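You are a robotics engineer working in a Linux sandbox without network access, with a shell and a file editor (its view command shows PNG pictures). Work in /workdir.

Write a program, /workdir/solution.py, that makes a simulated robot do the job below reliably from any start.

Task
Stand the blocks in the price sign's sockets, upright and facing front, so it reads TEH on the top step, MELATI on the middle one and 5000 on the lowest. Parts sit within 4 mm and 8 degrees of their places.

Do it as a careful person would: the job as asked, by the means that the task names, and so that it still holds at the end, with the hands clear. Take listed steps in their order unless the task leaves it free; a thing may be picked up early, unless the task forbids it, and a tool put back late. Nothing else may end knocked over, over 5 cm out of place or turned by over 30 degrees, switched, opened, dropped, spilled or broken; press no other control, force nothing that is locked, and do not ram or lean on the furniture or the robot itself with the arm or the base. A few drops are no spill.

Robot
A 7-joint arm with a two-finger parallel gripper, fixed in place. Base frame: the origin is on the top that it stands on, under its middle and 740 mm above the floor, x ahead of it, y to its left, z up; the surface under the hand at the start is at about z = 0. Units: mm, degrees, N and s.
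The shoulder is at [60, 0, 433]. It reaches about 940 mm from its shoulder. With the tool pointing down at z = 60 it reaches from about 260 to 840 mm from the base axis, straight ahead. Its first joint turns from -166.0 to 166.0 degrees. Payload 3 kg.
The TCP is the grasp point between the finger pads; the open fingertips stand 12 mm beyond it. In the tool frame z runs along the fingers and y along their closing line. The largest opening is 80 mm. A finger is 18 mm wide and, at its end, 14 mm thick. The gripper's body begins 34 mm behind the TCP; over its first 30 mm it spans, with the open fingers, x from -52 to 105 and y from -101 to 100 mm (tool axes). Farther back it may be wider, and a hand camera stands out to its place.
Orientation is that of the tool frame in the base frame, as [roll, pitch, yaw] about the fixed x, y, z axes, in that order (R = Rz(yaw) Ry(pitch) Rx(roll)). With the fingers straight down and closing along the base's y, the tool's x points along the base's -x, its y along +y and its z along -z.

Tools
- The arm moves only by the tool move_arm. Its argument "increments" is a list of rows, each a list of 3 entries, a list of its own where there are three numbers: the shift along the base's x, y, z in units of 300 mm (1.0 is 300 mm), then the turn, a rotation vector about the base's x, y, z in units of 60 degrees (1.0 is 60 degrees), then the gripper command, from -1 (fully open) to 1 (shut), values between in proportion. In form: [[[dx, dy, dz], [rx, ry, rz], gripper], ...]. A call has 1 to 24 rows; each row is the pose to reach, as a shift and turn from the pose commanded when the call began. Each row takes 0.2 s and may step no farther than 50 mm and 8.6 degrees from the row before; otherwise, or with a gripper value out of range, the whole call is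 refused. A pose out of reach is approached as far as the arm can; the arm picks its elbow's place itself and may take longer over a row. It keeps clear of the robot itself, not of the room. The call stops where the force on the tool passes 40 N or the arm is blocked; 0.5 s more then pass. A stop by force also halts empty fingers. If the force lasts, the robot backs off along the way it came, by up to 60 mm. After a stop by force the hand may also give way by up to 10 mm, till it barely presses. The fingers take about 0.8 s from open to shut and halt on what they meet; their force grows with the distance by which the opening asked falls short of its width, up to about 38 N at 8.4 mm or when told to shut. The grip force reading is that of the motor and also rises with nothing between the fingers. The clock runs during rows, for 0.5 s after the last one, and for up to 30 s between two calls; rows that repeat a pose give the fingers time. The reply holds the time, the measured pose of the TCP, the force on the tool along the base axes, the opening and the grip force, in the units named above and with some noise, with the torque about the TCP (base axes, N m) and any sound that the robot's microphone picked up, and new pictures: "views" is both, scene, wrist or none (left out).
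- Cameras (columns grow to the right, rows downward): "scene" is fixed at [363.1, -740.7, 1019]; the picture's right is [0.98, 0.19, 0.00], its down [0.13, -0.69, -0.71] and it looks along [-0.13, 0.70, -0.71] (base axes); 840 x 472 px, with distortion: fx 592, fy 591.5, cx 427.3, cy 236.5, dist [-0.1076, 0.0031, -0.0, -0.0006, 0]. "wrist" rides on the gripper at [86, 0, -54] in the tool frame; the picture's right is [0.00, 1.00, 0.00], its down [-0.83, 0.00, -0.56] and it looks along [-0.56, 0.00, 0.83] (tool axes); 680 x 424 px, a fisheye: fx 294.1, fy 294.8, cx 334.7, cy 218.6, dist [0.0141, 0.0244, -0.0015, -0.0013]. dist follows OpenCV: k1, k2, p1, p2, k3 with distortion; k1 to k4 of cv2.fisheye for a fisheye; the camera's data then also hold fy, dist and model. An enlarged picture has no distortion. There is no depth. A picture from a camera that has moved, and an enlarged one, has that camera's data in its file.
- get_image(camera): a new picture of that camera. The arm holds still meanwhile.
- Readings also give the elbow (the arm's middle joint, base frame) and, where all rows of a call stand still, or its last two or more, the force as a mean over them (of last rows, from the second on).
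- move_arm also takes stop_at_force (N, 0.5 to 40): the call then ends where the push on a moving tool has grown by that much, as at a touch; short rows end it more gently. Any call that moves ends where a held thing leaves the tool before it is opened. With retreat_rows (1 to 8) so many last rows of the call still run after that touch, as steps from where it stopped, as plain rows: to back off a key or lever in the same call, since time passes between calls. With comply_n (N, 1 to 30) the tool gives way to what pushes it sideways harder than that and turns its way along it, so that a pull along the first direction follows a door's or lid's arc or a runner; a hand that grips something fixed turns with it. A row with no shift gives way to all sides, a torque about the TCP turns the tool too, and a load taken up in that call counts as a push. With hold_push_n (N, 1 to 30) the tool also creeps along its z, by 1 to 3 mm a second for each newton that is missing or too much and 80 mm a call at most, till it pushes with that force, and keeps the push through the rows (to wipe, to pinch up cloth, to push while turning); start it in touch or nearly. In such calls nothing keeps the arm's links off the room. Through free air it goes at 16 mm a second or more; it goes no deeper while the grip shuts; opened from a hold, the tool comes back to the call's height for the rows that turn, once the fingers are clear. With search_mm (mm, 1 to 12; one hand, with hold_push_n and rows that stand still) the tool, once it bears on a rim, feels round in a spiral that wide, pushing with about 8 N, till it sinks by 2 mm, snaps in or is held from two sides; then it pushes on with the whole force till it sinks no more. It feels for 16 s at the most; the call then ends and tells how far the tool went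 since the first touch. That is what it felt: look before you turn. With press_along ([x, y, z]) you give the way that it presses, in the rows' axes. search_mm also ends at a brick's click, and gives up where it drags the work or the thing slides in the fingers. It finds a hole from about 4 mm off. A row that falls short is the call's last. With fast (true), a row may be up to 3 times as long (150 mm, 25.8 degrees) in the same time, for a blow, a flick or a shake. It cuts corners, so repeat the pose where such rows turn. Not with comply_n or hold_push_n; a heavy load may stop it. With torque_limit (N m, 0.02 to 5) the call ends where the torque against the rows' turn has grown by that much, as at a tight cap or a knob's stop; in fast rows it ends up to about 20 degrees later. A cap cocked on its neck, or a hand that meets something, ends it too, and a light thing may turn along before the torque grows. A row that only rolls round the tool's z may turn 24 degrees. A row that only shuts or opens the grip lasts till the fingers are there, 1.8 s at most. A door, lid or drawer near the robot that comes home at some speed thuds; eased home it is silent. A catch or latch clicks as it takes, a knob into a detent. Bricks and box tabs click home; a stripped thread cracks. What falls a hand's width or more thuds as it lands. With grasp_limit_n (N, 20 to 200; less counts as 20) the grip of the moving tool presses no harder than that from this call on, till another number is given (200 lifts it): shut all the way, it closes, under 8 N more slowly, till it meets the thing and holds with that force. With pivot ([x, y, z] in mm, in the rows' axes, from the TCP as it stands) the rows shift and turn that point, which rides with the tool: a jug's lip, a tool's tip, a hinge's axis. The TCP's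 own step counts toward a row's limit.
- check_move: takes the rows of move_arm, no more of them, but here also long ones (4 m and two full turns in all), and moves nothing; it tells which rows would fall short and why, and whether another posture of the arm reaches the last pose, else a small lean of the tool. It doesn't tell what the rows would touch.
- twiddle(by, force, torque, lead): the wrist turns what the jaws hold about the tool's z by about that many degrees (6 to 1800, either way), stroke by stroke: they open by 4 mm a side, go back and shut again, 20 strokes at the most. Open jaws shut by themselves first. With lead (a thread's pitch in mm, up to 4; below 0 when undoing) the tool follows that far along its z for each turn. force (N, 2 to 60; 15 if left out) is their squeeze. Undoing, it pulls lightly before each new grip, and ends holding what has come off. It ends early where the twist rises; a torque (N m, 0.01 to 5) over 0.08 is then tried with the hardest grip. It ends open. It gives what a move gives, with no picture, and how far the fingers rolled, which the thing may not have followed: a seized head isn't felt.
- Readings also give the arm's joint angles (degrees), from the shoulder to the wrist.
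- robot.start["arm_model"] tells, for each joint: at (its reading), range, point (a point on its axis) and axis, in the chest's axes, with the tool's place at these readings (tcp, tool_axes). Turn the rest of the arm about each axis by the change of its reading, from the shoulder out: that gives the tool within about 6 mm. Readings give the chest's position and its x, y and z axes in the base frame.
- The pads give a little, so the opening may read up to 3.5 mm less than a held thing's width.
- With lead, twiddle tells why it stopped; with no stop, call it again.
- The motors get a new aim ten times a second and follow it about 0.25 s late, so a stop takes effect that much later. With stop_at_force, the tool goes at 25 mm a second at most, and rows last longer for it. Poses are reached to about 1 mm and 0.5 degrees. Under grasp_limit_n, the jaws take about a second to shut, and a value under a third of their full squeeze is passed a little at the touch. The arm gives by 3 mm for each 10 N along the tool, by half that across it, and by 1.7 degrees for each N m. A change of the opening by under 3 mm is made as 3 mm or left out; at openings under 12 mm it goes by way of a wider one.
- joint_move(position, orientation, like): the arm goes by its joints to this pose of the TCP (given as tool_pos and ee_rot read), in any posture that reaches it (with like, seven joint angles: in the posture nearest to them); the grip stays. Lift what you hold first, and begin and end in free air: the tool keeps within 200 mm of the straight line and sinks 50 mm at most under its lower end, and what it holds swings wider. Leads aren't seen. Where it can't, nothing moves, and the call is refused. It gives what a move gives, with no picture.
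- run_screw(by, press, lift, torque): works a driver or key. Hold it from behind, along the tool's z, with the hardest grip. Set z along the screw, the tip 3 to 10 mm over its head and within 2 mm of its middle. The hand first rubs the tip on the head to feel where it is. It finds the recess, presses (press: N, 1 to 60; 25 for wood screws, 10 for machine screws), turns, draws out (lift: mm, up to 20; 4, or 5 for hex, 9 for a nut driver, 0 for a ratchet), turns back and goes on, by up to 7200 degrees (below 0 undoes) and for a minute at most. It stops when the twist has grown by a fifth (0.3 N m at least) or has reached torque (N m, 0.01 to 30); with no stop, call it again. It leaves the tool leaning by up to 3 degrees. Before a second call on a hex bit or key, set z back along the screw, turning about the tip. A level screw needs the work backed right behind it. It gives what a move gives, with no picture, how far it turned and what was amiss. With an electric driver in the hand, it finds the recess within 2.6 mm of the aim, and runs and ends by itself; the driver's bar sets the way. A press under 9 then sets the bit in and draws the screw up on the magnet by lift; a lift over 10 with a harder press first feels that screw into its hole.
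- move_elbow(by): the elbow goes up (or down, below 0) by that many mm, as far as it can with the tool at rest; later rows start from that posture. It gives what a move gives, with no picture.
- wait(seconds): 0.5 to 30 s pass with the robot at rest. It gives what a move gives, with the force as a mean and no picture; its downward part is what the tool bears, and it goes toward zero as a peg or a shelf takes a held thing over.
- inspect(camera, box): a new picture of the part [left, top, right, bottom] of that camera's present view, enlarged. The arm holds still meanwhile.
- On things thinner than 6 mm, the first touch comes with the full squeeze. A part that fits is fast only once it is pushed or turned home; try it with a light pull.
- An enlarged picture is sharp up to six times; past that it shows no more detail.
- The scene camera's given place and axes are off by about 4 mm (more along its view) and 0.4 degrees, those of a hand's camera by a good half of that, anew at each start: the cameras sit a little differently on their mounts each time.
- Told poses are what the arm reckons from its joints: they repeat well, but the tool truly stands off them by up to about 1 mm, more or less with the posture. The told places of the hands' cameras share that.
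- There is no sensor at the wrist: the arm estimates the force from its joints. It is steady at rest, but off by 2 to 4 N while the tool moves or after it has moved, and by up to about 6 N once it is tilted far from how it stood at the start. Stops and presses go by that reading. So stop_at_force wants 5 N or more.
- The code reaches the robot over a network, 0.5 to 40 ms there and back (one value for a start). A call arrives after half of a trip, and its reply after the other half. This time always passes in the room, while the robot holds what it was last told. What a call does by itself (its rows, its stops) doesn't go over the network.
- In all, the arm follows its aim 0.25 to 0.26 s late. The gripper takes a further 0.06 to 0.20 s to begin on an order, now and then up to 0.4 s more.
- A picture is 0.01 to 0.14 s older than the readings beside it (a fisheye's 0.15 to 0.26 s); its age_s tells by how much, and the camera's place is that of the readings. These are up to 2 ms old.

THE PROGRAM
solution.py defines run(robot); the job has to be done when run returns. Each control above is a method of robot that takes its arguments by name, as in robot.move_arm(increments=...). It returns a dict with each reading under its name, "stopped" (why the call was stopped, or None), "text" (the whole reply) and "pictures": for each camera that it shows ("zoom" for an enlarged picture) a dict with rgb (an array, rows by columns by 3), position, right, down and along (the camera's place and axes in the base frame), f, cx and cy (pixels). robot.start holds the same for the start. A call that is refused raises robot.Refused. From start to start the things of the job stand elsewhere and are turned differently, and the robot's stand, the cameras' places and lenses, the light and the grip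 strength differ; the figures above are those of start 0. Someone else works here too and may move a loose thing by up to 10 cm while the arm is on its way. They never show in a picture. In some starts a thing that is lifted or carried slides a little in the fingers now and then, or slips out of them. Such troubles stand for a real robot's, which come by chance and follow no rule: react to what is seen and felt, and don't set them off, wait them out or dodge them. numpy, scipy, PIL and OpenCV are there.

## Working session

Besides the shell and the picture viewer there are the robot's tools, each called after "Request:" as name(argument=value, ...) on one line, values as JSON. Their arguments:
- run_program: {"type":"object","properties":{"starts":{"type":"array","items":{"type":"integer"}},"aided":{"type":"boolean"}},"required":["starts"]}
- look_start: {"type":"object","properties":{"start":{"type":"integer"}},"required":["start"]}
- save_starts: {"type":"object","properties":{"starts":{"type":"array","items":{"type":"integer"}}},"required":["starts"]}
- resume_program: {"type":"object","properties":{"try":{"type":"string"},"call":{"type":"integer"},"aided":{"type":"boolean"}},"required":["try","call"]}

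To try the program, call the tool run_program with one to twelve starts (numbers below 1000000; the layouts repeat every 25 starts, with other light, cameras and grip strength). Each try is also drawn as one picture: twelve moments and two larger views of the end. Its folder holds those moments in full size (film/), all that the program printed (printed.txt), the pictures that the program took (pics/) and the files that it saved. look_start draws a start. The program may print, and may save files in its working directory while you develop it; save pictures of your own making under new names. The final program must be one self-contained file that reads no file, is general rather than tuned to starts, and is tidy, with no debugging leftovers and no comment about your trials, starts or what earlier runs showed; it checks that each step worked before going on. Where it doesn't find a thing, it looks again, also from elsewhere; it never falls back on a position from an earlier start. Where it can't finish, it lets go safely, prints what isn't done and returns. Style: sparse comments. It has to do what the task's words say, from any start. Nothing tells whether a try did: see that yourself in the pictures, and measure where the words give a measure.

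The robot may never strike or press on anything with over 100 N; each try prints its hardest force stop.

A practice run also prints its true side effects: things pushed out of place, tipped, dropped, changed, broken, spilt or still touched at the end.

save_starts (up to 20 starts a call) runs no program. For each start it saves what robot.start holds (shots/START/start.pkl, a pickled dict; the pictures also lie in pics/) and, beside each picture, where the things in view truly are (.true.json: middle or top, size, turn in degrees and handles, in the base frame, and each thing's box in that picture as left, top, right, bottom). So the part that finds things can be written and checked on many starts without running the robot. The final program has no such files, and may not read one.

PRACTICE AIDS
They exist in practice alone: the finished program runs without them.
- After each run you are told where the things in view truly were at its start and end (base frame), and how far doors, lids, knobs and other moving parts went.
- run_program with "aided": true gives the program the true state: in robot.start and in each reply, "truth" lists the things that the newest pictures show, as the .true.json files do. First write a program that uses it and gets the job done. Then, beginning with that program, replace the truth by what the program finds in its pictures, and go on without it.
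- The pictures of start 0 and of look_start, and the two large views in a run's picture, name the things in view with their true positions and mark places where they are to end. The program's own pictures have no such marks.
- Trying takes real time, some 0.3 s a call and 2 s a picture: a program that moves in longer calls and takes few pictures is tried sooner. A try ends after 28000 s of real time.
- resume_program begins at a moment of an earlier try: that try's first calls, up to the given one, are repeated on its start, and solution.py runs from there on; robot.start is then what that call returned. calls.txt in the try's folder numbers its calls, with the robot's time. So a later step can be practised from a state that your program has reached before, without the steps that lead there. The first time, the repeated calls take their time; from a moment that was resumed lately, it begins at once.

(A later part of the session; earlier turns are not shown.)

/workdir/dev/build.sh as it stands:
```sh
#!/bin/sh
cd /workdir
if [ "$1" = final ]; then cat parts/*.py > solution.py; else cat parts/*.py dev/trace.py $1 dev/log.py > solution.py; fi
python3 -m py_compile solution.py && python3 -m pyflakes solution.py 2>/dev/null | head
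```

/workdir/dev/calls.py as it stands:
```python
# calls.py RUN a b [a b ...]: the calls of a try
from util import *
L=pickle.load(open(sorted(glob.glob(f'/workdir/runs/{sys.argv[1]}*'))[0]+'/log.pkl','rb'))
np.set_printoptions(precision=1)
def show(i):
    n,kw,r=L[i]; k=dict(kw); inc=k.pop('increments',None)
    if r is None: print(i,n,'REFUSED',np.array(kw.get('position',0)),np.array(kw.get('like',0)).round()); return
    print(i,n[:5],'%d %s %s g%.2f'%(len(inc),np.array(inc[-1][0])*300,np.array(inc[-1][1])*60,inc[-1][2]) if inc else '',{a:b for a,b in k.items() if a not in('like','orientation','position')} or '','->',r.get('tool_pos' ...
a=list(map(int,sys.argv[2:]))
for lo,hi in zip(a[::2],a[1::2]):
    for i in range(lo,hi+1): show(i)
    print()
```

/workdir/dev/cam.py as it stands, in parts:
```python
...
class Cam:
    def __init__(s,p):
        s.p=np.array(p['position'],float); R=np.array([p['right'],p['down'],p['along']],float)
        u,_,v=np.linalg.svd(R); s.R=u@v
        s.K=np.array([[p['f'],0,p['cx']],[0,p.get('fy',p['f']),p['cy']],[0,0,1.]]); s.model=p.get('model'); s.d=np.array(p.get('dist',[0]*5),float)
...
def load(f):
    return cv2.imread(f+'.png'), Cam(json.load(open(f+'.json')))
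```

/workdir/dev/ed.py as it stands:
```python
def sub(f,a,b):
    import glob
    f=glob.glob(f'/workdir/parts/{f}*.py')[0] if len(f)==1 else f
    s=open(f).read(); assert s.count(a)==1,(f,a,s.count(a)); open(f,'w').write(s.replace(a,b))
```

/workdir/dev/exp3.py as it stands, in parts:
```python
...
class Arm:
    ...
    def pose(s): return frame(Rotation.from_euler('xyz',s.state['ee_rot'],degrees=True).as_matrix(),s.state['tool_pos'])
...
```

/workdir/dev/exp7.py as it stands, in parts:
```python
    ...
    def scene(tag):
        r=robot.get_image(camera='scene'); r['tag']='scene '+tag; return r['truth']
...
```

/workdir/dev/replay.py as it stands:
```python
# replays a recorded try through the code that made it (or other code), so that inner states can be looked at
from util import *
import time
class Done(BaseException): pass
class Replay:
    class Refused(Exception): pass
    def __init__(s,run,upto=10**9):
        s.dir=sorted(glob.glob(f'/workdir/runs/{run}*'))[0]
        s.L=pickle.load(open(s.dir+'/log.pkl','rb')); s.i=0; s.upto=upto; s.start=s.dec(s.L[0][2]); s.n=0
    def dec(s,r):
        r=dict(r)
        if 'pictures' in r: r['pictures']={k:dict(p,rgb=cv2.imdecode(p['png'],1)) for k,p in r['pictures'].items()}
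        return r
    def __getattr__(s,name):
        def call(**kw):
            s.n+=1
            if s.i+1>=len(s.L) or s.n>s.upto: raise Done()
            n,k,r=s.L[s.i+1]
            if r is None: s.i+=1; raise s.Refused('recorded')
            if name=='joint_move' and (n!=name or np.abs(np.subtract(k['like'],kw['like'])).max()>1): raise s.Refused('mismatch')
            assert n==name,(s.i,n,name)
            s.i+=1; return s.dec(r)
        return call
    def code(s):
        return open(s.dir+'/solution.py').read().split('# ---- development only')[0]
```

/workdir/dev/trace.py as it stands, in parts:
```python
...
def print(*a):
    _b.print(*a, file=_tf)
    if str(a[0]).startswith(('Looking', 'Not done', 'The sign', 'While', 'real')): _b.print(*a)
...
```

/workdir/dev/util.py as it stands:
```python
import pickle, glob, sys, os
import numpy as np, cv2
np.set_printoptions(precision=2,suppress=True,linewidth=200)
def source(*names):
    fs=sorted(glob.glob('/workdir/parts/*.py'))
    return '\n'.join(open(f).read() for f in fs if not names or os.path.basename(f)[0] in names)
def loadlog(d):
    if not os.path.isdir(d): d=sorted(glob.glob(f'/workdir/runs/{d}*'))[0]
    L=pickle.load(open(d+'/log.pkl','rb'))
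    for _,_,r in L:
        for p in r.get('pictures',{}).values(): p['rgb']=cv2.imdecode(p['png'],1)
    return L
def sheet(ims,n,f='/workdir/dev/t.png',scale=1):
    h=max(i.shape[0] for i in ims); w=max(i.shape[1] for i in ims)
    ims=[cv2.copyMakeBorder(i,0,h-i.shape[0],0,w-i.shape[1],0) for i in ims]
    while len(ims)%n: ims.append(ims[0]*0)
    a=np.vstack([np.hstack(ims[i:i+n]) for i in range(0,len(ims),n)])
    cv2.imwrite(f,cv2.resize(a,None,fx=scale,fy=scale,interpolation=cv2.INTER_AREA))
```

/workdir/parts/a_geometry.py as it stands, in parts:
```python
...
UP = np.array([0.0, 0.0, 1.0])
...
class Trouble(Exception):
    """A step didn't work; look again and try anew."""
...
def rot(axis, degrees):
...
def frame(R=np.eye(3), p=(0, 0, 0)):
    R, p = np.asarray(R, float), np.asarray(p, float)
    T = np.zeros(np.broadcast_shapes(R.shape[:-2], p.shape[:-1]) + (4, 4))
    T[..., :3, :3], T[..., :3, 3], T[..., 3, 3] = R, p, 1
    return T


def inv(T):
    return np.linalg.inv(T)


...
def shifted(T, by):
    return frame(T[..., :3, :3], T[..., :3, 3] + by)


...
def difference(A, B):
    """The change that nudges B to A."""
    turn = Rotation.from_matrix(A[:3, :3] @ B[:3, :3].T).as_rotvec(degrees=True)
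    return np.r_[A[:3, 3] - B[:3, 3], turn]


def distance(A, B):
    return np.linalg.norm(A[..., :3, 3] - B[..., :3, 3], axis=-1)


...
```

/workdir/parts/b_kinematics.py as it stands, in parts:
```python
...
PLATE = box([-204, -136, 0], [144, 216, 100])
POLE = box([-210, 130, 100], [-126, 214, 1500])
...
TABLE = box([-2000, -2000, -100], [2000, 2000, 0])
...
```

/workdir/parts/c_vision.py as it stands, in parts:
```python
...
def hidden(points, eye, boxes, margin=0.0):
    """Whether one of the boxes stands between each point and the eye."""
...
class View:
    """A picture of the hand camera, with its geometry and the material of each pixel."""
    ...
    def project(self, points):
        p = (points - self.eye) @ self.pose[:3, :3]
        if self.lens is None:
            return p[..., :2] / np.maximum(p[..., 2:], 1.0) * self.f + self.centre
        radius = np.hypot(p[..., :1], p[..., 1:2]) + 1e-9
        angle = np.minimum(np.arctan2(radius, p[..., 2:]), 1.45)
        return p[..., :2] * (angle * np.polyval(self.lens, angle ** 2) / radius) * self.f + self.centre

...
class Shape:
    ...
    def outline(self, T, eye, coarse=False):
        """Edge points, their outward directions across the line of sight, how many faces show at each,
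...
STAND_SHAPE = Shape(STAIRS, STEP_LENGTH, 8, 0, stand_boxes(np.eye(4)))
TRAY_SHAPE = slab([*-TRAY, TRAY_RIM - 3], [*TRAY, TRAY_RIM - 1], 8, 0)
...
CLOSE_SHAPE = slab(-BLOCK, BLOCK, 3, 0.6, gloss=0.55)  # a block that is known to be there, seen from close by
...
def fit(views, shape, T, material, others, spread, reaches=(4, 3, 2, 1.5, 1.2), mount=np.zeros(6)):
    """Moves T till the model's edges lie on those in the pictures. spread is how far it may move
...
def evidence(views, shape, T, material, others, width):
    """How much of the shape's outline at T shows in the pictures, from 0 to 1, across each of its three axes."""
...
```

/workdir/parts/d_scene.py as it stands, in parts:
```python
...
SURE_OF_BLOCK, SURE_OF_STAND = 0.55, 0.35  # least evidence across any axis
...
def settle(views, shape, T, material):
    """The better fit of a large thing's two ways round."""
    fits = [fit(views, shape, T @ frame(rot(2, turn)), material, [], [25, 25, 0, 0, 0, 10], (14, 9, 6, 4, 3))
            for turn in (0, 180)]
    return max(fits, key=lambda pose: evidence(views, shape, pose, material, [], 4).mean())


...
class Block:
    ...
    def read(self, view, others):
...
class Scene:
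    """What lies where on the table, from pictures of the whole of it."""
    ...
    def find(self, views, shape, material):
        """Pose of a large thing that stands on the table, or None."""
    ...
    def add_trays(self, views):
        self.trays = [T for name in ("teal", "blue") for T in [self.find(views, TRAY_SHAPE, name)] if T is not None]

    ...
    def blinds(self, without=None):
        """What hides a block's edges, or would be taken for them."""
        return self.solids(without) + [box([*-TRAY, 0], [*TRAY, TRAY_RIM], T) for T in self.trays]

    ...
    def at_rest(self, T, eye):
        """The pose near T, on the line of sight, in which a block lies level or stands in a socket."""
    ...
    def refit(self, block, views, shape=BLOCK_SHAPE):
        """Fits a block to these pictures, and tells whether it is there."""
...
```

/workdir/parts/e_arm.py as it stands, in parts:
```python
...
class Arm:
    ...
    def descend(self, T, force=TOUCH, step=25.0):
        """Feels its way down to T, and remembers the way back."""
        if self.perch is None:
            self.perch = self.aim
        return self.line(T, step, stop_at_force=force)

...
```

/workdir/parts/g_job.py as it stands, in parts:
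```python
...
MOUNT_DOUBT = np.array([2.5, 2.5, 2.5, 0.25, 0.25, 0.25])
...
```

```bash
cd /workdir/dev; python3 calls.py 023_start128 100 109 | cut -c1-330; sed -n 55,66p ../runs/023_start128/trace.txt | cut -c1-200; cat harvest2.py harvest3.py h6.py rf1.py | cut -c1-220; python3 - <<'EOF'
import pickle
L=pickle.load(open('/workdir/runs/023_start128/log.pkl','rb'))
print(L[107][2]['text'])
EOF
```

```text
100 move_ 1 [0. 0. 0.] [0. 0. 0.] g1.00 {'views': 'wrist'} -> [224.3, 226.2, 88.6] F [-1.0, -0.4, -0.3] w 15.3 q [ 76  22 -13 166  13   1 -43]   
101 move_ 1 [-0.  0. -7.] [ 0.  0. -0.] g1.00 {'stop_at_force': 9.0} -> [224.2, 226.2, 81.2] F [-1.2, -0.6, -0.2] w 15.3 q [ 74  24 -11 166  13  -1 -43]   
102 move_ 4 [  0.   0. -12.] [ 0.  0. -0.] g1.00 {'stop_at_force': 18.0} -> [224.3, 226.3, 69.7] F [-1.9, -1.1, 0.5] w 15.3 q [ 72  27  -9 164  13  -3 -43]   
103 move_ 1 [0. 0. 0.] [0. 0. 0.] g0.40  -> [224.3, 226.2, 69.7] F [-1.9, -1.0, 0.6] w 24.4 q [ 72  27  -9 164  13  -3 -43]   
104 move_ 1 [ 0.   0.  24.9] [0. 0. 0.] g0.40  -> [224.8, 225.5, 94.4] F [-1.6, 0.1, -0.7] w 24.4 q [ 77  21 -14 167  13   1 -43]   
105 move_ 1 [0. 0. 0.] [0. 0. 0.] g1.00  -> [224.8, 225.5, 94.3] F [-2.1, -0.2, -0.4] w 0.0 q [ 78  21 -14 167  13   2 -43]   
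106 move_ 1 [  0.8 -12.9   0. ] [0. 0. 0.] g1.00  -> [225.4, 213.2, 94.2] F [-1.7, -0.5, -0.7] w 0.0 q [ 76  21 -14 168  12   0 -44]   
107 move_ 10 [  0.   0. -14.] [0. 0. 0.] g1.00 {'stop_at_force': 9.0} -> [225.2, 214.0, 81.4] F [-1.0, -0.8, -0.1] w 0.0 q [ 72  24 -11 167  12  -3 -44]  stopped in row 10: the force on the tool passed its limit at 40 N (the readings are from after the stop); the  
108 move_ 5 [  0.    0.  124.1] [0. 0. 0.] g1.00  -> [224.9, 213.6, 205.1] F [-1.0, -1.3, -0.9] w 0.0 q [103 -20 -60 172 -46  35  -6]   
109 move_ 1 [0. 0. 0.] [0. 0. 0.] g1.00 {'views': 'wrist'} -> [225.2, 214.0, 205.2] F [-1.4, -0.8, -1.3] w 0.0 q [103 -20 -60 171 -46  35  -7]   

[89]   refit 0 True [-1.3 -0.2 -0.  -0.  -0.   0.8] ev [0.98, 0.99, 0.97]
[90] pick t=184 0 [ 59. 480.  27.] cost 107 y [-6.  0. 24.] tilt 10 play 16 q [  83.   12.    6.  145.  -28.   17. -111.] rest None
[93]   refit 0 True [ 0.3 -0.2 -0.  -0.   0.   0. ] ev [0.97, 0.99, 0.96]
[98]   held True vs picked [ 0.  0.  0. -0. -0. -0.] ev [0.74, 1.0, 0.9]
[98]   stand [-0.1 -0.4 -0. ] ev [0.96, 0.92, 0.94]
[100]   held True vs picked [ 0. -0.  0. -0. -0. -0.] ev [0.92, 1.0, 0.84]
[100]   stand [0. 0. 0.] ev [0.9, 0.87, 0.88]
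[102] let_go block off [-0.3  0.1  5.2 -0.   0.2  0.1] force [-1.9, -1.1, 0.5] press True
   [107] move_arm t=218.1 STOPPED: stopped in row 10: the force on the tool passed its limit at []
[109]   stand [ 0.4  0.5 -0.1] ev [0.69, 0.95, 0.92]
[109]   refit 0 True [ 0.9 -0.7 -0.   0.   0.  -0.9] ev [0.94, 0.82, 0.88]
[109] pick t=220 M [356. 601.  31.] cost 19 y [ 0.  0. 15.] tilt 0 play 16 q [ 66.  38.  -2.  99.   2.  43. -21.] rest None
# saves the inputs of every single-picture refit
from replay import *
for run in sys.argv[1:]:
    R=Replay(run); G={'print':lambda *a:None}; exec(R.code(),G); out=[]
    job=G['Job'](R); f=G['Scene'].refit
    def rf(s,block,views):
        a=job.arm; before=block.pose; r=f(s,block,views)
        if len(views)==1 and views[0].lens is not None:
            p=dict(a.state['pictures']['wrist']); p.pop('rgb')
            out.append(dict(run=run,n=R.i,pic=p,reseat=a.reseat,tint=a.tint,boxes=a.boxes(),before=before,after=block.pose,ok=r,material=block.material,stand=s.stand,trays=s.trays,others=[b.pose for b in s.blocks if b is
        return r
    G['Scene'].refit=rf
    try: job.work()
    except (Done,AssertionError) as e: print('ended',repr(e))
    print(run,R.i,len(R.L),len(out)); pickle.dump(out,open(f'rf_{run}.pkl','wb'))
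# saves the inputs of each survey's block finding
from replay import *
for run in sys.argv[1:]:
    R=Replay(run); G={'print':lambda *a:None}; exec(R.code(),G); out=[]; cur=None
    vi=G['View'].__init__; ab=G['Scene'].add_blocks; sv=G['Job'].survey
    def init(s,picture,reseat,tint,hand):
        vi(s,picture,reseat,tint,hand); s.src=(dict((k,v) for k,v in picture.items() if k!='rgb'),tint,hand); s.n=R.i
    def add(s,view,earlier):
        if cur is not None:
            for v in [view]+earlier: cur['views'][v.n]=(*v.src,v.pose)
            cur['steps'].append((view.n,[v.n for v in earlier])); cur.update(stand=s.stand,trays=s.trays,table=s.table)
        return ab(s,view,earlier)
    def survey(s):
        global cur
        cur=dict(run=run,n=R.i,views={},steps=[])
        try: sv(s); cur['blocks']=[(b.glyph,b.material,b.pose) for b in s.scene.blocks]; cur['held']=bool(s.arm.held); out.append(cur)
        finally: cur=None
    G['View'].__init__=init; G['Scene'].add_blocks=add; G['Job'].survey=survey
    try: G['Job'](R).work()
    except (Done,AssertionError) as e: print('ended',repr(e))
    print(run,R.i,len(R.L),len(out),flush=True); pickle.dump(out,open(f'sv_{run}.pkl','wb'))
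from util import *
exec(source('a','b','c','d','e'))
def hv(d):
    return View(dict(d['pic'],rgb=cv2.imdecode(d['pic']['png'],1)),d['reseat'],d['tint'],[(d['tool']@T,h) for T,h in hand_boxes(d['width'])[4:5]])
n=0
for f in sys.argv[1:]:
  for d in pickle.load(open(f,'rb')):
    if d['kind']!='held': continue
    out=[]; P_=d['picked']; n+=1
    for mask in (0,1):
        v=hv(d)
        if mask: v.valid&=~v.cover([b for b in d['others'] if (b[1]==BLOCK).all()],1.5)
        F=find_held(v,P_,P_,d['axis'],d['material'],d['others']); out.append(difference(inv(d['tool'])@F,inv(d['tool'])@P_).round(1))
    if np.abs(out).max()>.01: print(d['run'],d['n'],*out,flush=True)
print(n)
from util import *
exec(source('a','b','c','d'))
rng=np.random.default_rng(0); rows=[]
for f in sorted(glob.glob('rf_*.pkl')):
  for e in pickle.load(open(f,'rb')):
    p=dict(e['pic']); p['rgb']=cv2.imdecode(p['png'],1); v=View(p,e['reseat'],e['tint'],e['boxes'])
    sc=Scene.__new__(Scene); sc.stand=e['stand']; sc.trays=e['trays']; sc.blocks=[Block(T,'white') for T in e['others']]
    r=[]
    for shape in (slab(-BLOCK,BLOCK,3,.6),slab(-BLOCK,BLOCK,3,.6,gloss=.55)):
        BLOCK_SHAPE=shape; SURE_OF_BLOCK=-1; rr=np.random.default_rng(e['n']); out=[]
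        for d in (0,8,14,25,45):
            a=rr.uniform(0,360); b=Block(shifted(e['before'],rot(2,a)@[d,0,0]),e['material']); sc.refit(b,[v])
            ev=evidence([v],shape,b.pose,b.material,sc.blinds(b),1.4); out.append((ev.min(),ev.mean(),distance(b.pose,e['after']),*difference(b.pose,e['before'])[:3]))
        r.append(out)
    rows.append((e['run'],e['n'],sc.ground(e['before'][None,:3,3])[0],e['material'],np.array(r)))
pickle.dump(rows,open('rf1.out','wb'))
A=np.array([r[4] for r in rows])
for s in (0,1):
    t=A[:,s,0]; print('shape',s,'true min ev pct',np.percentile(t[:,0],[0,1,3,10,50]),'shift vs before',np.percentile(t[:,2],[50,90,99,100]))
    for k in range(1,5):
        t=A[:,s,k]; w=t[:,2]>3; print('  d',k,'wrong',w.mean().round(2),'their ev',np.percentile(t[w,0],[50,90,97,100]))
for r in rows:
    if min(r[4][:,0,0])<.65 or r[4][1,0,2]>1.2: print(r[:4],r[4][:,0,:3].ravel())
t: 218.1
tool_pos: [225.2, 214.0, 81.4]
ee_rot: [179.9, -9.8, -86.2]
wrist_force: [-1.0, -0.8, -0.1]
wrist_torque: [0.19, 0.0, -0.07]
grip_width: 0.0
grasp_force: 0.0
joint angles: [72.5, 24.2, -10.9, 167.1, 12.2, -2.6, -43.7]
elbow: [136.1, 189.1, 687.9]
joints allow a turn about the tool's z of: [210.0, -230.0]
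chest position: [-0.0, 0.1, 432.9]
chest axes: [[1.0, 0.0, 0.0], [0.0, 1.0, 0.0], [0.0, 0.0, 1.0]]
stops so far: 1, the hardest at 40 N
stopped in row 10: the force on the tool passed its limit at 40 N (the readings are from after the stop); the commanded pose is now the measured one
```

```bash
cd /workdir/dev; python3 - <<'EOF'
from util import *
import re
for d in sorted(glob.glob('/workdir/runs/02*')):
    if not os.path.exists(d+'/log.pkl') or not os.path.exists(d+'/trace.txt'): continue
    L=pickle.load(open(d+'/log.pkl','rb'))
    for m in re.finditer(r'\[(\d+)\] let_go block off (\[.*?\]).*press True',open(d+'/trace.txt').read()):
        n=int(m.group(1)); a,b=L[n+4][2],L[n+5][2]
        print(d[-12:],n,m.group(2),L[n][2]['wrist_force'],'dz %.1f'%(b['tool_pos'][2]-a['tool_pos'][2]),a['wrist_force'],b['wrist_force'],(b['stopped'] or '')[:70])
EOF
grep -h "passed its limit" ../runs/*/trace.txt ../runs/*/printed.txt | wc -l; grep -c "press True" ../runs/*/trace.txt | grep -v ":0"
```

```text
021_start114 70 [-0.1  0.   5.   0.   0.1 -0.2] [-2.9, 0.0, 0.4] dz -12.4 [-1.5, -0.7, -0.4] [-1.7, -0.5, -0.4] stopped in row 4: the force on the tool passed its limit at 42 N (the 
021_start114 91 [-0.5  0.1  5.1 -0.  -0.2 -0.1] [-1.6, 0.8, 1.0] dz -13.1 [-2.4, -1.2, -2.5] [-3.7, 0.6, 0.6] stopped in row 4: the force on the tool changed by as much as was aske
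023_start110 165 [0.6 0.1 5.1 0.1 0.  0. ] [-0.8, 1.3, -0.1] dz -11.8 [2.1, 2.1, -0.7] [0.0, 2.2, 0.2] stopped in row 10: the force on the tool changed by as much as was ask
023_start111 63 [-0.3 -0.2  4.5  0.1  0.1 -0.2] [-1.1, 1.4, 1.4] dz -12.5 [-0.5, 0.8, 0.4] [-1.1, 0.3, 3.8] 
023_start128 102 [-0.3  0.1  5.2 -0.   0.2  0.1] [-1.9, -1.1, 0.5] dz -12.8 [-1.7, -0.5, -0.7] [-1.0, -0.8, -0.1] stopped in row 10: the force on the tool passed its limit at 40 N (the
27_start1014 68 [ 0.2 -0.2  4.7 -0.2  0.1 -0.1] [2.6, 1.9, 1.1] dz -12.6 [2.9, 0.4, 0.7] [2.5, 0.8, 2.3] stopped in row 10: the force on the tool changed by as much as was ask
27_start1014 107 [-1.  -0.5  4.6 -0.1  0.1  0.1] [2.4, -2.2, 2.1] dz -13.0 [1.4, -1.1, 0.9] [1.9, -1.4, 5.2] 
027_start112 35 [ 0.  -0.2  5.   0.1  0.   0.2] [1.5, 1.0, 1.1] dz -13.4 [0.2, -0.8, 0.1] [1.1, 1.4, 1.8] 
027_start112 72 [ 0.4 -0.   5.3  0.1 -0.2 -0.2] [0.5, -0.7, 2.3] dz -12.7 [1.8, 0.5, 0.2] [1.2, 1.0, 4.4] 
5
../runs/020_start73/trace.txt:1
../runs/021_start114/trace.txt:2
../runs/021_start124/trace.txt:1
../runs/022_start103/trace.txt:1
../runs/023_start110/trace.txt:1
../runs/023_start111/trace.txt:1
../runs/023_start128/trace.txt:1
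../runs/027_start1014/trace.txt:2
../runs/027_start112/trace.txt:2
```

```bash
cd /workdir/dev; sed -i 's/def rf(s,block,views):/def rf(s,block,views,*sh):/; s/r=f(s,block,views)/r=f(s,block,views,*sh)/' harvest2.py; (python3 harvest2.py 023_start128 027_start1014 027_start1015 &  python3 harvest2.py 027_start1016 027_start1017 023_start110; wait)
cat > e1.py <<'EOF'
from ed import sub
sub('d', '''        T = fit(views, shape, block.pose, *model, [4] * 6)
        level = self.at_rest(T, views[0].eye)
        if distance(level, T) < 25 and np.linalg.norm(difference(level, T)[3:]) < 14:
            upward = np.abs(level[2, :3]).round()
            level = fit(views, shape, level, *model, np.r_[4 - 4 * upward, 4 * upward])
            scores = [evidence(views, shape, pose, *model, 0.9).mean() for pose in (level, T)]
            T = level if scores[0] > scores[1] - 0.08 else T
''', '''        free = fit(views, shape, block.pose, *model, [4] * 6)
        fits = [free]
        for start in (free, block.pose):
            level = self.at_rest(start, views[0].eye)
            if distance(level, start) < 25 and np.linalg.norm(difference(level, start)[3:]) < 14:
                upward = np.abs(level[2, :3]).round()
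                fits.append(fit(views, shape, level, *model, np.r_[4 - 4 * upward, 4 * upward]))
        T = max(fits, key=lambda pose: evidence(views, shape, pose, *model, 0.9).mean() - 0.08 * (pose is free))
''')
sub('d', '''def settle(views, shape, T, material):
    """The better fit of a large thing's two ways round."""
    fits = [fit(views, shape, T @ frame(rot(2, turn)), material, [], [25, 25, 0, 0, 0, 10], (14, 9, 6, 4, 3))
            for turn in (0, 180)]
''', '''def settle(views, shape, guesses, material):
    """The best fit of a large thing from these poses, each either way round."""
    fits = [fit(views, shape, T @ frame(rot(2, turn)), material, [], [25, 25, 0, 0, 0, 10], (14, 9, 6, 4, 3))
            for T in guesses for turn in (0, 180)]
''')
sub('d', '''    def __init__(self, views):
        table =''', '''    def __init__(self, views, stand_guesses):
        table =''')
sub('d', '''self.stand = self.find(views, STAND_SHAPE, "stand")''', '''self.stand = self.find(views, STAND_SHAPE, "stand", stand_guesses)''')
sub('d', '''self.room, self.clutter, self.blocks = [PLATE, POLE, TABLE, wall], [], []''', '''self.room, self.clutter, self.trays, self.blocks = [PLATE, POLE, TABLE, wall], [], [], []''')
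sub('d', '''            raise Trouble("the stand isn't in sight")
        self.trays = []
''', '''            raise Trouble("the stand isn't in sight")
''')
sub('d', '''def find(self, views, shape, material):''', '''def find(self, views, shape, material, guesses=()):''')
sub('d', '''return settle(views, shape, rough, material)''', '''return settle(views, shape, [rough, *guesses], material)''')
sub('d', '''    def add_trays(self, views):
        self.trays = [T for name in ("teal", "blue") for T in [self.find(views, TRAY_SHAPE, name)] if T is not None]

    def add_clutter(self, views):
''', '''    def find_trays_and_clutter(self, views):
        views = [view for view in views if view.lens is not None]
        self.trays = [T for name in ("teal", "blue") for T in [self.find(views, TRAY_SHAPE, name)] if T is not None]
''')
sub('g', '''Scene(overviews)''', '''Scene(overviews, self.stand_last_seen)''')
sub('g', '''scene.add_trays(self.views)''', '''scene.find_trays_and_clutter(self.views)''')
sub('g', '''scene.add_clutter([view for view in self.views if view.lens is not None])''', '''scene.find_trays_and_clutter(self.views)''')
sub('g', '''        self.scene, self.views = None, []
''', '''        self.scene, self.views, self.stand_last_seen = None, [], []
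''')
sub('g', '''        scene.stand = fit(self.views, STAND_SHAPE, settle(self.views, STAND_SHAPE, scene.stand, "stand"), "stand", [],
                          [20, 20, 0, 0, 0, 10], (8, 6, 4, 3, 2, 2, 2), MOUNT_DOUBT)
        self.arm.reseat = inv(self.views[0].told) @ self.views[0].pose
        if min(evidence([view], STAND_SHAPE, scene.stand, "stand", [], 2)[:2].min() for view in self.views[-2:]) < SURE_OF_STAND:
            raise Trouble("the pictures of the stand don't agree")
''', '''        T = settle(self.views, STAND_SHAPE, [scene.stand], "stand")
        T = fit(self.views, STAND_SHAPE, T, "stand", [], [20, 20, 0, 0, 0, 10], (8, 6, 4, 3, 2, 2, 2), MOUNT_DOUBT)
        if any(evidence([view], STAND_SHAPE, T, "stand", [], 2)[:2].min() < SURE_OF_STAND for view in self.views[-2:]):
            raise Trouble("the pictures of the stand don't agree")
        scene.stand, self.stand_last_seen = T, [T]
        self.arm.reseat = inv(self.views[0].told) @ self.views[0].pose
''')
sub('g', '''        """Presses on the block's top with the shut fingertips."""''', '''        """Follows the block down with the shut fingertips, in case it has stuck on the way."""''')
sub('g', '''arm.descend(shifted(touching, -1 * UP), step=1.5)''', '''arm.descend(shifted(touching, 1.5 * UP), step=1.5)''')
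EOF
python3 e1.py; rm e1.py
cat > rf2.py <<'EOF'
from util import *
exec(source('a','b','c','d'))
n=0
for f in sys.argv[1:]:
  for e in pickle.load(open(f,'rb')):
    p=dict(e['pic']); p['rgb']=cv2.imdecode(p['png'],1); v=View(p,e['reseat'],e['tint'],e['boxes']); n+=1
    sc=Scene.__new__(Scene); sc.stand=e['stand']; sc.trays=e['trays']; sc.blocks=[Block(T,'white') for T in e['others']]
    b=Block(e['before'],e['material']); ok=sc.refit(b,[v],CLOSE_SHAPE)
    d=difference(b.pose,e['before'])
    if ok!=e['ok'] or not ok or abs(d[2])>2.5 or np.abs(d).max()>4.5: print(e['run'],e['n'],e['ok'],ok,'z %.1f'%b.pose[2,3],d,difference(e['after'],e['before']))
print(n)
EOF
python3 rf2.py rf_02[37]*.pkl & python3 rf2.py rf_02[01]*.pkl rf_019*.pkl; wait
```

```text
027_start1016 264 265 28
027_start1017 276 277 28
023_start110 280 281 28
023_start128 286 287 28
027_start1014 307 308 29
027_start1015 286 287 30
023_start128 190 True True z 31.0 [ 0.39 -0.35 -4.86 -1.03  0.75  1.09] [ 0.39 -0.35 -4.86 -1.03  0.75  1.09]
023_start128 224 False False z 105.0 [0. 0. 0. 0. 0. 0.] [0. 0. 0. 0. 0. 0.]
027_start1014 244 False False z 31.0 [0. 0. 0. 0. 0. 0.] [0. 0. 0. 0. 0. 0.]
027_start1015 171 True True z 31.0 [ 0.08  0.12 -3.13  1.82  1.32  0.43] [ 0.02 -0.46 -3.13  1.81  1.32  0.82]
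027_start1016 102 True True z 31.0 [ 0.18 -0.49 -2.55  0.42  2.27 -0.74] [ 0.21 -0.53 -2.55  0.43  2.27 -1.21]
027_start1017 26 True True z 31.0 [ 0.12 -0.28 -2.53 -1.63  3.58  0.23] [ 0.12 -0.28 -2.53 -1.63  3.58  0.23]
171
021_start107 241 False True z 27.0 [-0.65 -0.44 -0.    0.   -0.    0.1 ] [0. 0. 0. 0. 0. 0.]
021_start107 281 False True z 27.0 [-1.24  0.2  -1.14 -0.43  0.23  0.04] [0. 0. 0. 0. 0. 0.]
021_start120 107 True True z 31.0 [-0.82  0.18 -2.66  0.67  3.85 -1.92] [-0.8   0.19 -2.66  0.67  3.85 -1.91]
021_start120 181 True True z 73.0 [-4.61  0.97 -0.    0.   -0.   -1.13] [-4.12  1.43 -0.15  0.59 -0.86 -0.98]
021_start120 329 False True z 27.0 [-3.77 -0.01 -0.   -0.   -0.   -0.31] [0. 0. 0. 0. 0. 0.]
021_start124 51 True True z 31.0 [-1.05 -0.19 -2.65  1.79  1.33 -0.51] [-1.04 -0.11 -2.65  1.8   1.32 -0.96]
240
```

```bash
cd /workdir/dev; cat > rf3.py <<'EOF'
from util import *
exec(source('a','b','c','d'))
e=[e for e in pickle.load(open(sys.argv[1],'rb')) if e['n']==int(sys.argv[2])][0]
p=dict(e['pic']); p['rgb']=cv2.imdecode(p['png'],1); v=View(p,e['reseat'],e['tint'],e['boxes'])
sc=Scene.__new__(Scene); sc.stand=e['stand']; sc.trays=e['trays']; sc.blocks=[Block(T,'white') for T in e['others']]
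SURE_OF_BLOCK=0; b=Block(e['before'],e['material']); sc.refit(b,[v],CLOSE_SHAPE); print(difference(b.pose,e['before']))
c=v.project(e['before'][None,:3,3])[0].astype(int); ims=[]; k=5
for T in (e['before'],b.pose):
    print(evidence([v],CLOSE_SHAPE,T,b.material,sc.blinds(b),1.4),evidence([v],CLOSE_SHAPE,T,b.material,sc.blinds(b),.9))
    im=cv2.resize(v.rgb[...,::-1],None,fx=k,fy=k); P,a,f,g=CLOSE_SHAPE.outline(T,v.eye)
    for u in v.project(P[(f>0)&~hidden(P,v.eye,sc.blinds(b))]): cv2.circle(im,tuple(np.rint((u+.5)*k-.5).astype(int).tolist()),2,(0,0,255),-1)
    ims.append(im[(c[1]-60)*k:(c[1]+60)*k,(c[0]-50)*k:(c[0]+50)*k])
m=cv2.resize(255-np.minimum(v.offness[b.material].astype(int)*2,255).astype(np.uint8),None,fx=k,fy=k); ims.append(np.dstack([m]*3)[(c[1]-60)*k:(c[1]+60)*k,(c[0]-50)*k:(c[0]+50)*k])
sheet(ims,3,scale=.7)
EOF
python3 rf3.py rf_023_start128.pkl 224
```

```text
[-0.29  0.2   0.    0.   -0.    0.03]
[0.83 0.67 0.64] [0.81 0.75 0.75]
[0.83 0.59 0.55] [0.82 0.6  0.56]
```

View /workdir/dev/t.png

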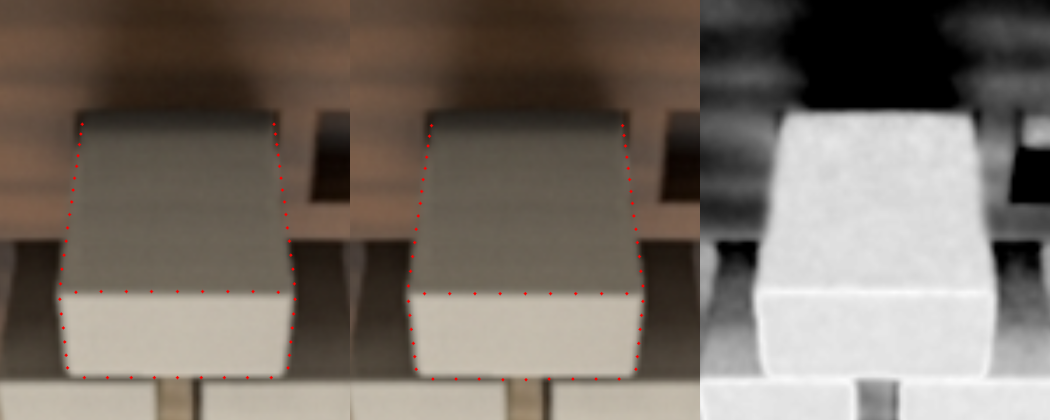

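```bash
cd /workdir; dev/build.sh; rm -rf /tmp/parts_v4; cp -r parts /tmp/parts_v4; free -m
```

```text
               total        used        free      shared  buff/cache   available
Mem:            3984         335        3152          13         720        3649
Swap:              0           0           0
```

Request:
run_program(starts=[1018,1019,1022,1012,1051,1045])

```text
start 1018: the program ran to its end; ended at 537 s after 270 calls; force stops 0; side effects: none; picture: runs/028_start1018/film.png
truly, at the start (base frame, mm): stepped sign stand middle [255.0, 381.0, 45.0], turned -86.0 degrees; letter block middle [252.0, 137.0, 31.0], turned -88.0 degrees; letter block middle [245.0, 649.0, 31.0], turned -97.0 degrees; letter block middle [334.0, 198.0, 31.0], turned -88.0 degrees; letter block middle [336.0, 697.0, 31.0], turned -97.0 degrees; letter block middle [341.0, 24.0, 31.0], turned -88.0 degrees; letter block middle [258.0, 764.0, 31.0], turned -97.0 degrees; letter block middle [254.0, 79.0, 31.0], turned -88.0 degrees; letter block middle [323.0, 581.0, 31.0], turned -97.0 degrees; letter block middle [337.0, 140.0, 31.0], turned -88.0 degrees; number block middle [342.0, 754.0, 31.0], turned -97.0 degrees; number block middle [251.0, 706.0, 31.0], turned -97.0 degrees; number block middle [256.0, 21.0, 31.0], turned -88.0 degrees; number block middle [329.0, 639.0, 31.0], turned -97.0 degrees; blue letter tray middle [298.0, 110.0, 7.0], turned -88.0 degrees; teal letter tray middle [293.0, 672.0, 7.0], turned -97.0 degrees
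truly, at the end (base frame, mm): stepped sign stand middle [255.0, 381.0, 45.0], turned -86.0 degrees; letter block middle [294.0, 423.0, 105.0], turned -85.0 degrees; letter block middle [242.0, 437.0, 73.0], turned -85.0 degrees; letter block middle [300.0, 346.0, 105.0], turned -85.0 degrees; letter block middle [240.0, 475.0, 73.0], turned -85.0 degrees; letter block middle [298.0, 384.0, 105.0], turned -85.0 degrees; letter block middle [246.0, 399.0, 73.0], turned -85.0 degrees; letter block middle [248.0, 361.0, 73.0], turned -85.0 degrees; letter block middle [251.0, 324.0, 73.0], turned -85.0 degrees; letter block middle [255.0, 286.0, 73.0], turned -85.0 degrees; number block middle [193.0, 433.0, 41.0], turned -85.0 degrees; number block middle [198.0, 358.0, 41.0], turned -86.0 degrees; number block middle [202.0, 320.0, 41.0], turned -85.0 degrees; number block middle [196.0, 395.0, 41.0], turned -85.0 degrees; blue letter tray middle [298.0, 110.0, 7.0], turned -88.0 degrees; teal letter tray middle [293.0, 672.0, 7.0], turned -97.0 degrees
Looking again: the stand is no longer where it was.
The sign reads TEH MELATI 5000.
real 844 s, cpu 62 s, 223 MB

start 1019: the program ran to its end; ended at 779 s after 349 calls; force stops 0; side effects: none; picture: runs/028_start1019/film.png
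truly, at the start (base frame, mm): stepped sign stand middle [280.0, 393.0, 45.0], turned -98.0 degrees; letter block middle [252.0, 144.0, 31.0], turned -88.0 degrees; letter block middle [264.0, 681.0, 31.0], turned -95.0 degrees; letter block middle [335.0, 206.0, 31.0], turned -88.0 degrees; letter block middle [354.0, 731.0, 31.0], turned -95.0 degrees; letter block middle [342.0, 32.0, 31.0], turned -88.0 degrees; letter block middle [275.0, 796.0, 31.0], turned -95.0 degrees; letter block middle [255.0, 86.0, 31.0], turned -88.0 degrees; letter block middle [343.0, 615.0, 31.0], turned -95.0 degrees; letter block middle [337.0, 148.0, 31.0], turned -88.0 degrees; number block middle [359.0, 788.0, 31.0], turned -95.0 degrees; number block middle [269.0, 739.0, 31.0], turned -95.0 degrees; number block middle [257.0, 28.0, 31.0], turned -88.0 degrees; number block middle [349.0, 673.0, 31.0], turned -95.0 degrees; blue letter tray middle [299.0, 117.0, 7.0], turned -88.0 degrees
truly, at the end (base frame, mm): stepped sign stand middle [280.0, 393.0, 45.0], turned -98.0 degrees; letter block middle [326.0, 424.0, 105.0], turned -98.0 degrees; letter block middle [280.0, 450.0, 73.0], turned -97.0 degrees; letter block middle [317.0, 350.0, 105.0], turned -98.0 degrees; letter block middle [285.0, 487.0, 73.0], turned -98.0 degrees; letter block middle [322.0, 387.0, 105.0], turned -98.0 degrees; letter block middle [275.0, 412.0, 73.0], turned -98.0 degrees; letter block middle [270.0, 375.0, 73.0], turned -98.0 degrees; letter block middle [265.0, 337.0, 73.0], turned -98.0 degrees; letter block middle [259.0, 300.0, 73.0], turned -98.0 degrees; number block middle [230.0, 456.0, 41.0], turned -98.0 degrees; number block middle [220.0, 381.0, 41.0], turned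 -98.0 degrees; number block middle [215.0, 343.0, 41.0], turned -98.0 degrees; number block middle [225.0, 420.0, 41.0], turned -98.0 degrees; blue letter tray middle [299.0, 117.0, 7.0], turned -88.0 degrees; teal letter tray middle [312.0, 705.0, 7.0], turned -95.0 degrees
The sign reads TEH MELATI 5000.
real 1260 s, cpu 201 s, 271 MB

start 1022: the program ran to its end; ended at 767 s after 393 calls; force stops 0; side effects: none; picture: runs/028_start1022/film.png
truly, at the start (base frame, mm): stepped sign stand middle [492.0, 73.0, 45.0], turned -133.0 degrees; letter block middle [274.0, -92.0, 31.0], turned -120.0 degrees; letter block middle [662.0, 265.0, 31.0], turned -118.0 degrees; letter block middle [377.0, -85.0, 31.0], turned -120.0 degrees; letter block middle [765.0, 276.0, 31.0], turned -118.0 degrees; letter block middle [289.0, -235.0, 31.0], turned -120.0 degrees; letter block middle [718.0, 367.0, 31.0], turned -118.0 degrees; letter block middle [245.0, -142.0, 31.0], turned -120.0 degrees; letter block middle [710.0, 174.0, 31.0], turned -118.0 degrees; letter block middle [348.0, -135.0, 31.0], turned -120.0 degrees; number block middle [792.0, 327.0, 31.0], turned -118.0 degrees; number block middle [690.0, 316.0, 31.0], turned -118.0 degrees; number block middle [216.0, -193.0, 31.0], turned -120.0 degrees; number block middle [737.0, 225.0, 31.0], turned -118.0 degrees; teal letter tray middle [716.0, 269.0, 7.0], turned -118.0 degrees
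truly, at the end (base frame, mm): stepped sign stand middle [492.0, 73.0, 45.0], turned -133.0 degrees; letter block middle [447.0, 36.0, 73.0], turned -133.0 degrees; letter block middle [525.0, 120.0, 73.0], turned -133.0 degrees; letter block middle [497.0, 17.0, 105.0], turned -133.0 degrees; letter block middle [550.0, 148.0, 73.0], turned -133.0 degrees; letter block middle [523.0, 45.0, 105.0], turned -133.0 degrees; letter block middle [499.0, 93.0, 73.0], turned -133.0 degrees; letter block middle [472.0, 64.0, 73.0], turned -133.0 degrees; letter block middle [549.0, 72.0, 105.0], turned -133.0 degrees; letter block middle [422.0, 9.0, 73.0], turned -133.0 degrees; number block middle [488.0, 155.0, 41.0], turned -133.0 degrees; number block middle [462.0, 126.0, 41.0], turned -133.0 degrees; number block middle [411.0, 70.0, 41.0], turned -133.0 degrees; number block middle [436.0, 98.0, 41.0], turned -133.0 degrees; blue letter tray middle [298.0, -140.0, 7.0], turned -120.0 degrees; teal letter tray middle [715.0, 270.0, 7.0], turned -119.0 degrees
Looking again: the block has slipped out of the fingers.
Looking again: the block has slipped out of the fingers.
Looking again: the block has slipped out of the fingers.
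Looking again: the block has slipped out of the fingers.
The sign reads TEH MELATI 5000.
real 1173 s, cpu 118 s, 325 MB

start 1012: the program ran to its end; ended at 525 s after 262 calls; force stops 0; side effects: none; picture: runs/028_start1012/film.png
truly, at the start (base frame, mm): stepped sign stand middle [544.0, 73.0, 45.0], turned -150.0 degrees; letter block middle [314.0, -40.0, 31.0], turned -135.0 degrees; letter block middle [673.0, 321.0, 31.0], turned -133.0 degrees; letter block middle [415.0, -59.0, 31.0], turned -135.0 degrees; letter block middle [775.0, 305.0, 31.0], turned -133.0 degrees; letter block middle [292.0, -182.0, 31.0], turned -135.0 degrees; letter block middle [753.0, 405.0, 31.0], turned -133.0 degrees; letter block middle [273.0, -81.0, 31.0], turned -135.0 degrees; letter block middle [695.0, 221.0, 31.0], turned -133.0 degrees; letter block middle [374.0, -100.0, 31.0], turned -135.0 degrees; number block middle [815.0, 347.0, 31.0], turned -133.0 degrees; number block middle [713.0, 363.0, 31.0], turned -133.0 degrees; number block middle [232.0, -122.0, 31.0], turned -135.0 degrees; number block middle [735.0, 263.0, 31.0], turned -133.0 degrees
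truly, at the end (base frame, mm): stepped sign stand middle [544.0, 74.0, 45.0], turned -150.0 degrees; letter block middle [599.0, 57.0, 105.0], turned -149.0 degrees; letter block middle [589.0, 110.0, 73.0], turned -149.0 degrees; letter block middle [533.0, 18.0, 105.0], turned -150.0 degrees; letter block middle [622.0, 128.0, 73.0], turned -150.0 degrees; letter block middle [565.0, 38.0, 105.0], turned -149.0 degrees; letter block middle [556.0, 90.0, 73.0], turned -149.0 degrees; letter block middle [524.0, 71.0, 73.0], turned -150.0 degrees; letter block middle [491.0, 52.0, 73.0], turned -150.0 degrees; letter block middle [459.0, 32.0, 73.0], turned -149.0 degrees; number block middle [564.0, 152.0, 41.0], turned -149.0 degrees; number block middle [499.0, 114.0, 41.0], turned -150.0 degrees; number block middle [466.0, 94.0, 41.0], turned -149.0 degrees; number block middle [532.0, 134.0, 41.0], turned -149.0 degrees; teal letter tray middle [725.0, 312.0, 7.0], turned -134.0 degrees; blue letter tray middle [325.0, -92.0, 7.0], turned -135.0 degrees
The sign reads TEH MELATI 5000.
real 852 s, cpu 57 s, 261 MB

start 1051: the program ran to its end; ended at 631 s after 318 calls; force stops 0; side effects: none; picture: runs/028_start1051/film.png
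truly, at the start (base frame, mm): stepped sign stand middle [324.0, 286.0, 45.0], turned -89.0 degrees; letter block middle [252.0, 45.0, 31.0], turned -88.0 degrees; letter block middle [247.0, 542.0, 31.0], turned -89.0 degrees; letter block middle [335.0, 106.0, 31.0], turned -88.0 degrees; letter block middle [331.0, 602.0, 31.0], turned -89.0 degrees; letter block middle [341.0, -68.0, 31.0], turned -88.0 degrees; letter block middle [245.0, 658.0, 31.0], turned -89.0 degrees; letter block middle [254.0, -13.0, 31.0], turned -88.0 degrees; letter block middle [333.0, 486.0, 31.0], turned -89.0 degrees; letter block middle [337.0, 48.0, 31.0], turned -88.0 degrees; number block middle [330.0, 660.0, 31.0], turned -89.0 degrees; number block middle [246.0, 600.0, 31.0], turned -89.0 degrees; number block middle [256.0, -71.0, 31.0], turned -88.0 degrees; number block middle [332.0, 544.0, 31.0], turned -89.0 degrees; blue letter tray middle [298.0, 17.0, 7.0], turned -88.0 degrees
truly, at the end (base frame, mm): stepped sign stand middle [324.0, 286.0, 45.0], turned -89.0 degrees; letter block middle [366.0, 324.0, 105.0], turned -89.0 degrees; letter block middle [316.0, 343.0, 73.0], turned -90.0 degrees; letter block middle [367.0, 249.0, 105.0], turned -90.0 degrees; letter block middle [316.0, 381.0, 73.0], turned -89.0 degrees; letter block middle [366.0, 286.0, 105.0], turned -89.0 degrees; letter block middle [316.0, 305.0, 73.0], turned -89.0 degrees; letter block middle [317.0, 267.0, 73.0], turned -89.0 degrees; letter block middle [317.0, 229.0, 73.0], turned -90.0 degrees; letter block middle [317.0, 191.0, 73.0], turned -89.0 degrees; number block middle [266.0, 343.0, 41.0], turned -89.0 degrees; number block middle [267.0, 267.0, 41.0], turned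 -89.0 degrees; number block middle [267.0, 229.0, 41.0], turned -90.0 degrees; number block middle [266.0, 304.0, 41.0], turned -89.0 degrees; blue letter tray middle [298.0, 18.0, 7.0], turned -88.0 degrees; teal letter tray middle [292.0, 572.0, 7.0], turned -89.0 degrees
Looking again: the block has slipped out of the fingers.
The sign reads TEH MELATI 5000.
real 1001 s, cpu 103 s, 328 MB

start 1045: the program ran to its end; ended at 591 s after 298 calls; force stops 0; side effects: none; picture: runs/028_start1045/film.png
truly, at the start (base frame, mm): stepped sign stand middle [391.0, 30.0, 45.0], turned -137.0 degrees; letter block middle [203.0, -135.0, 31.0], turned -131.0 degrees; letter block middle [587.0, 226.0, 31.0], turned -143.0 degrees; letter block middle [306.0, -146.0, 31.0], turned -131.0 degrees; letter block middle [685.0, 193.0, 31.0], turned -143.0 degrees; letter block middle [193.0, -278.0, 31.0], turned -131.0 degrees; letter block middle [680.0, 296.0, 31.0], turned -143.0 degrees; letter block middle [166.0, -179.0, 31.0], turned -131.0 degrees; letter block middle [592.0, 123.0, 31.0], turned -143.0 degrees; letter block middle [268.0, -190.0, 31.0], turned -131.0 degrees; number block middle [731.0, 228.0, 31.0], turned -143.0 degrees; number block middle [634.0, 261.0, 31.0], turned -143.0 degrees; number block middle [128.0, -223.0, 31.0], turned -131.0 degrees; number block middle [639.0, 158.0, 31.0], turned -143.0 degrees; blue letter tray middle [219.0, -186.0, 7.0], turned -131.0 degrees
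truly, at the end (base frame, mm): stepped sign stand middle [391.0, 30.0, 45.0], turned -137.0 degrees; letter block middle [448.0, 25.0, 105.0], turned -137.0 degrees; letter block middle [427.0, 75.0, 73.0], turned -137.0 degrees; letter block middle [393.0, -26.0, 105.0], turned -137.0 degrees; letter block middle [455.0, 102.0, 73.0], turned -137.0 degrees; letter block middle [419.0, 0.0, 105.0], turned -137.0 degrees; letter block middle [400.0, 49.0, 73.0], turned -137.0 degrees; letter block middle [372.0, 24.0, 73.0], turned -136.0 degrees; letter block middle [345.0, -3.0, 73.0], turned -137.0 degrees; letter block middle [317.0, -29.0, 73.0], turned -137.0 degrees; number block middle [392.0, 112.0, 41.0], turned -137.0 degrees; number block middle [337.0, 60.0, 41.0], turned -137.0 degrees; number block middle [310.0, 33.0, 41.0], turned -136.0 degrees; number block middle [365.0, 86.0, 41.0], turned -137.0 degrees; teal letter tray middle [638.0, 207.0, 7.0], turned -143.0 degrees; blue letter tray middle [219.0, -186.0, 7.0], turned -131.0 degrees
Looking again: the block has slipped out of the fingers.
The sign reads TEH MELATI 5000.
real 932 s, cpu 82 s, 281 MB
```

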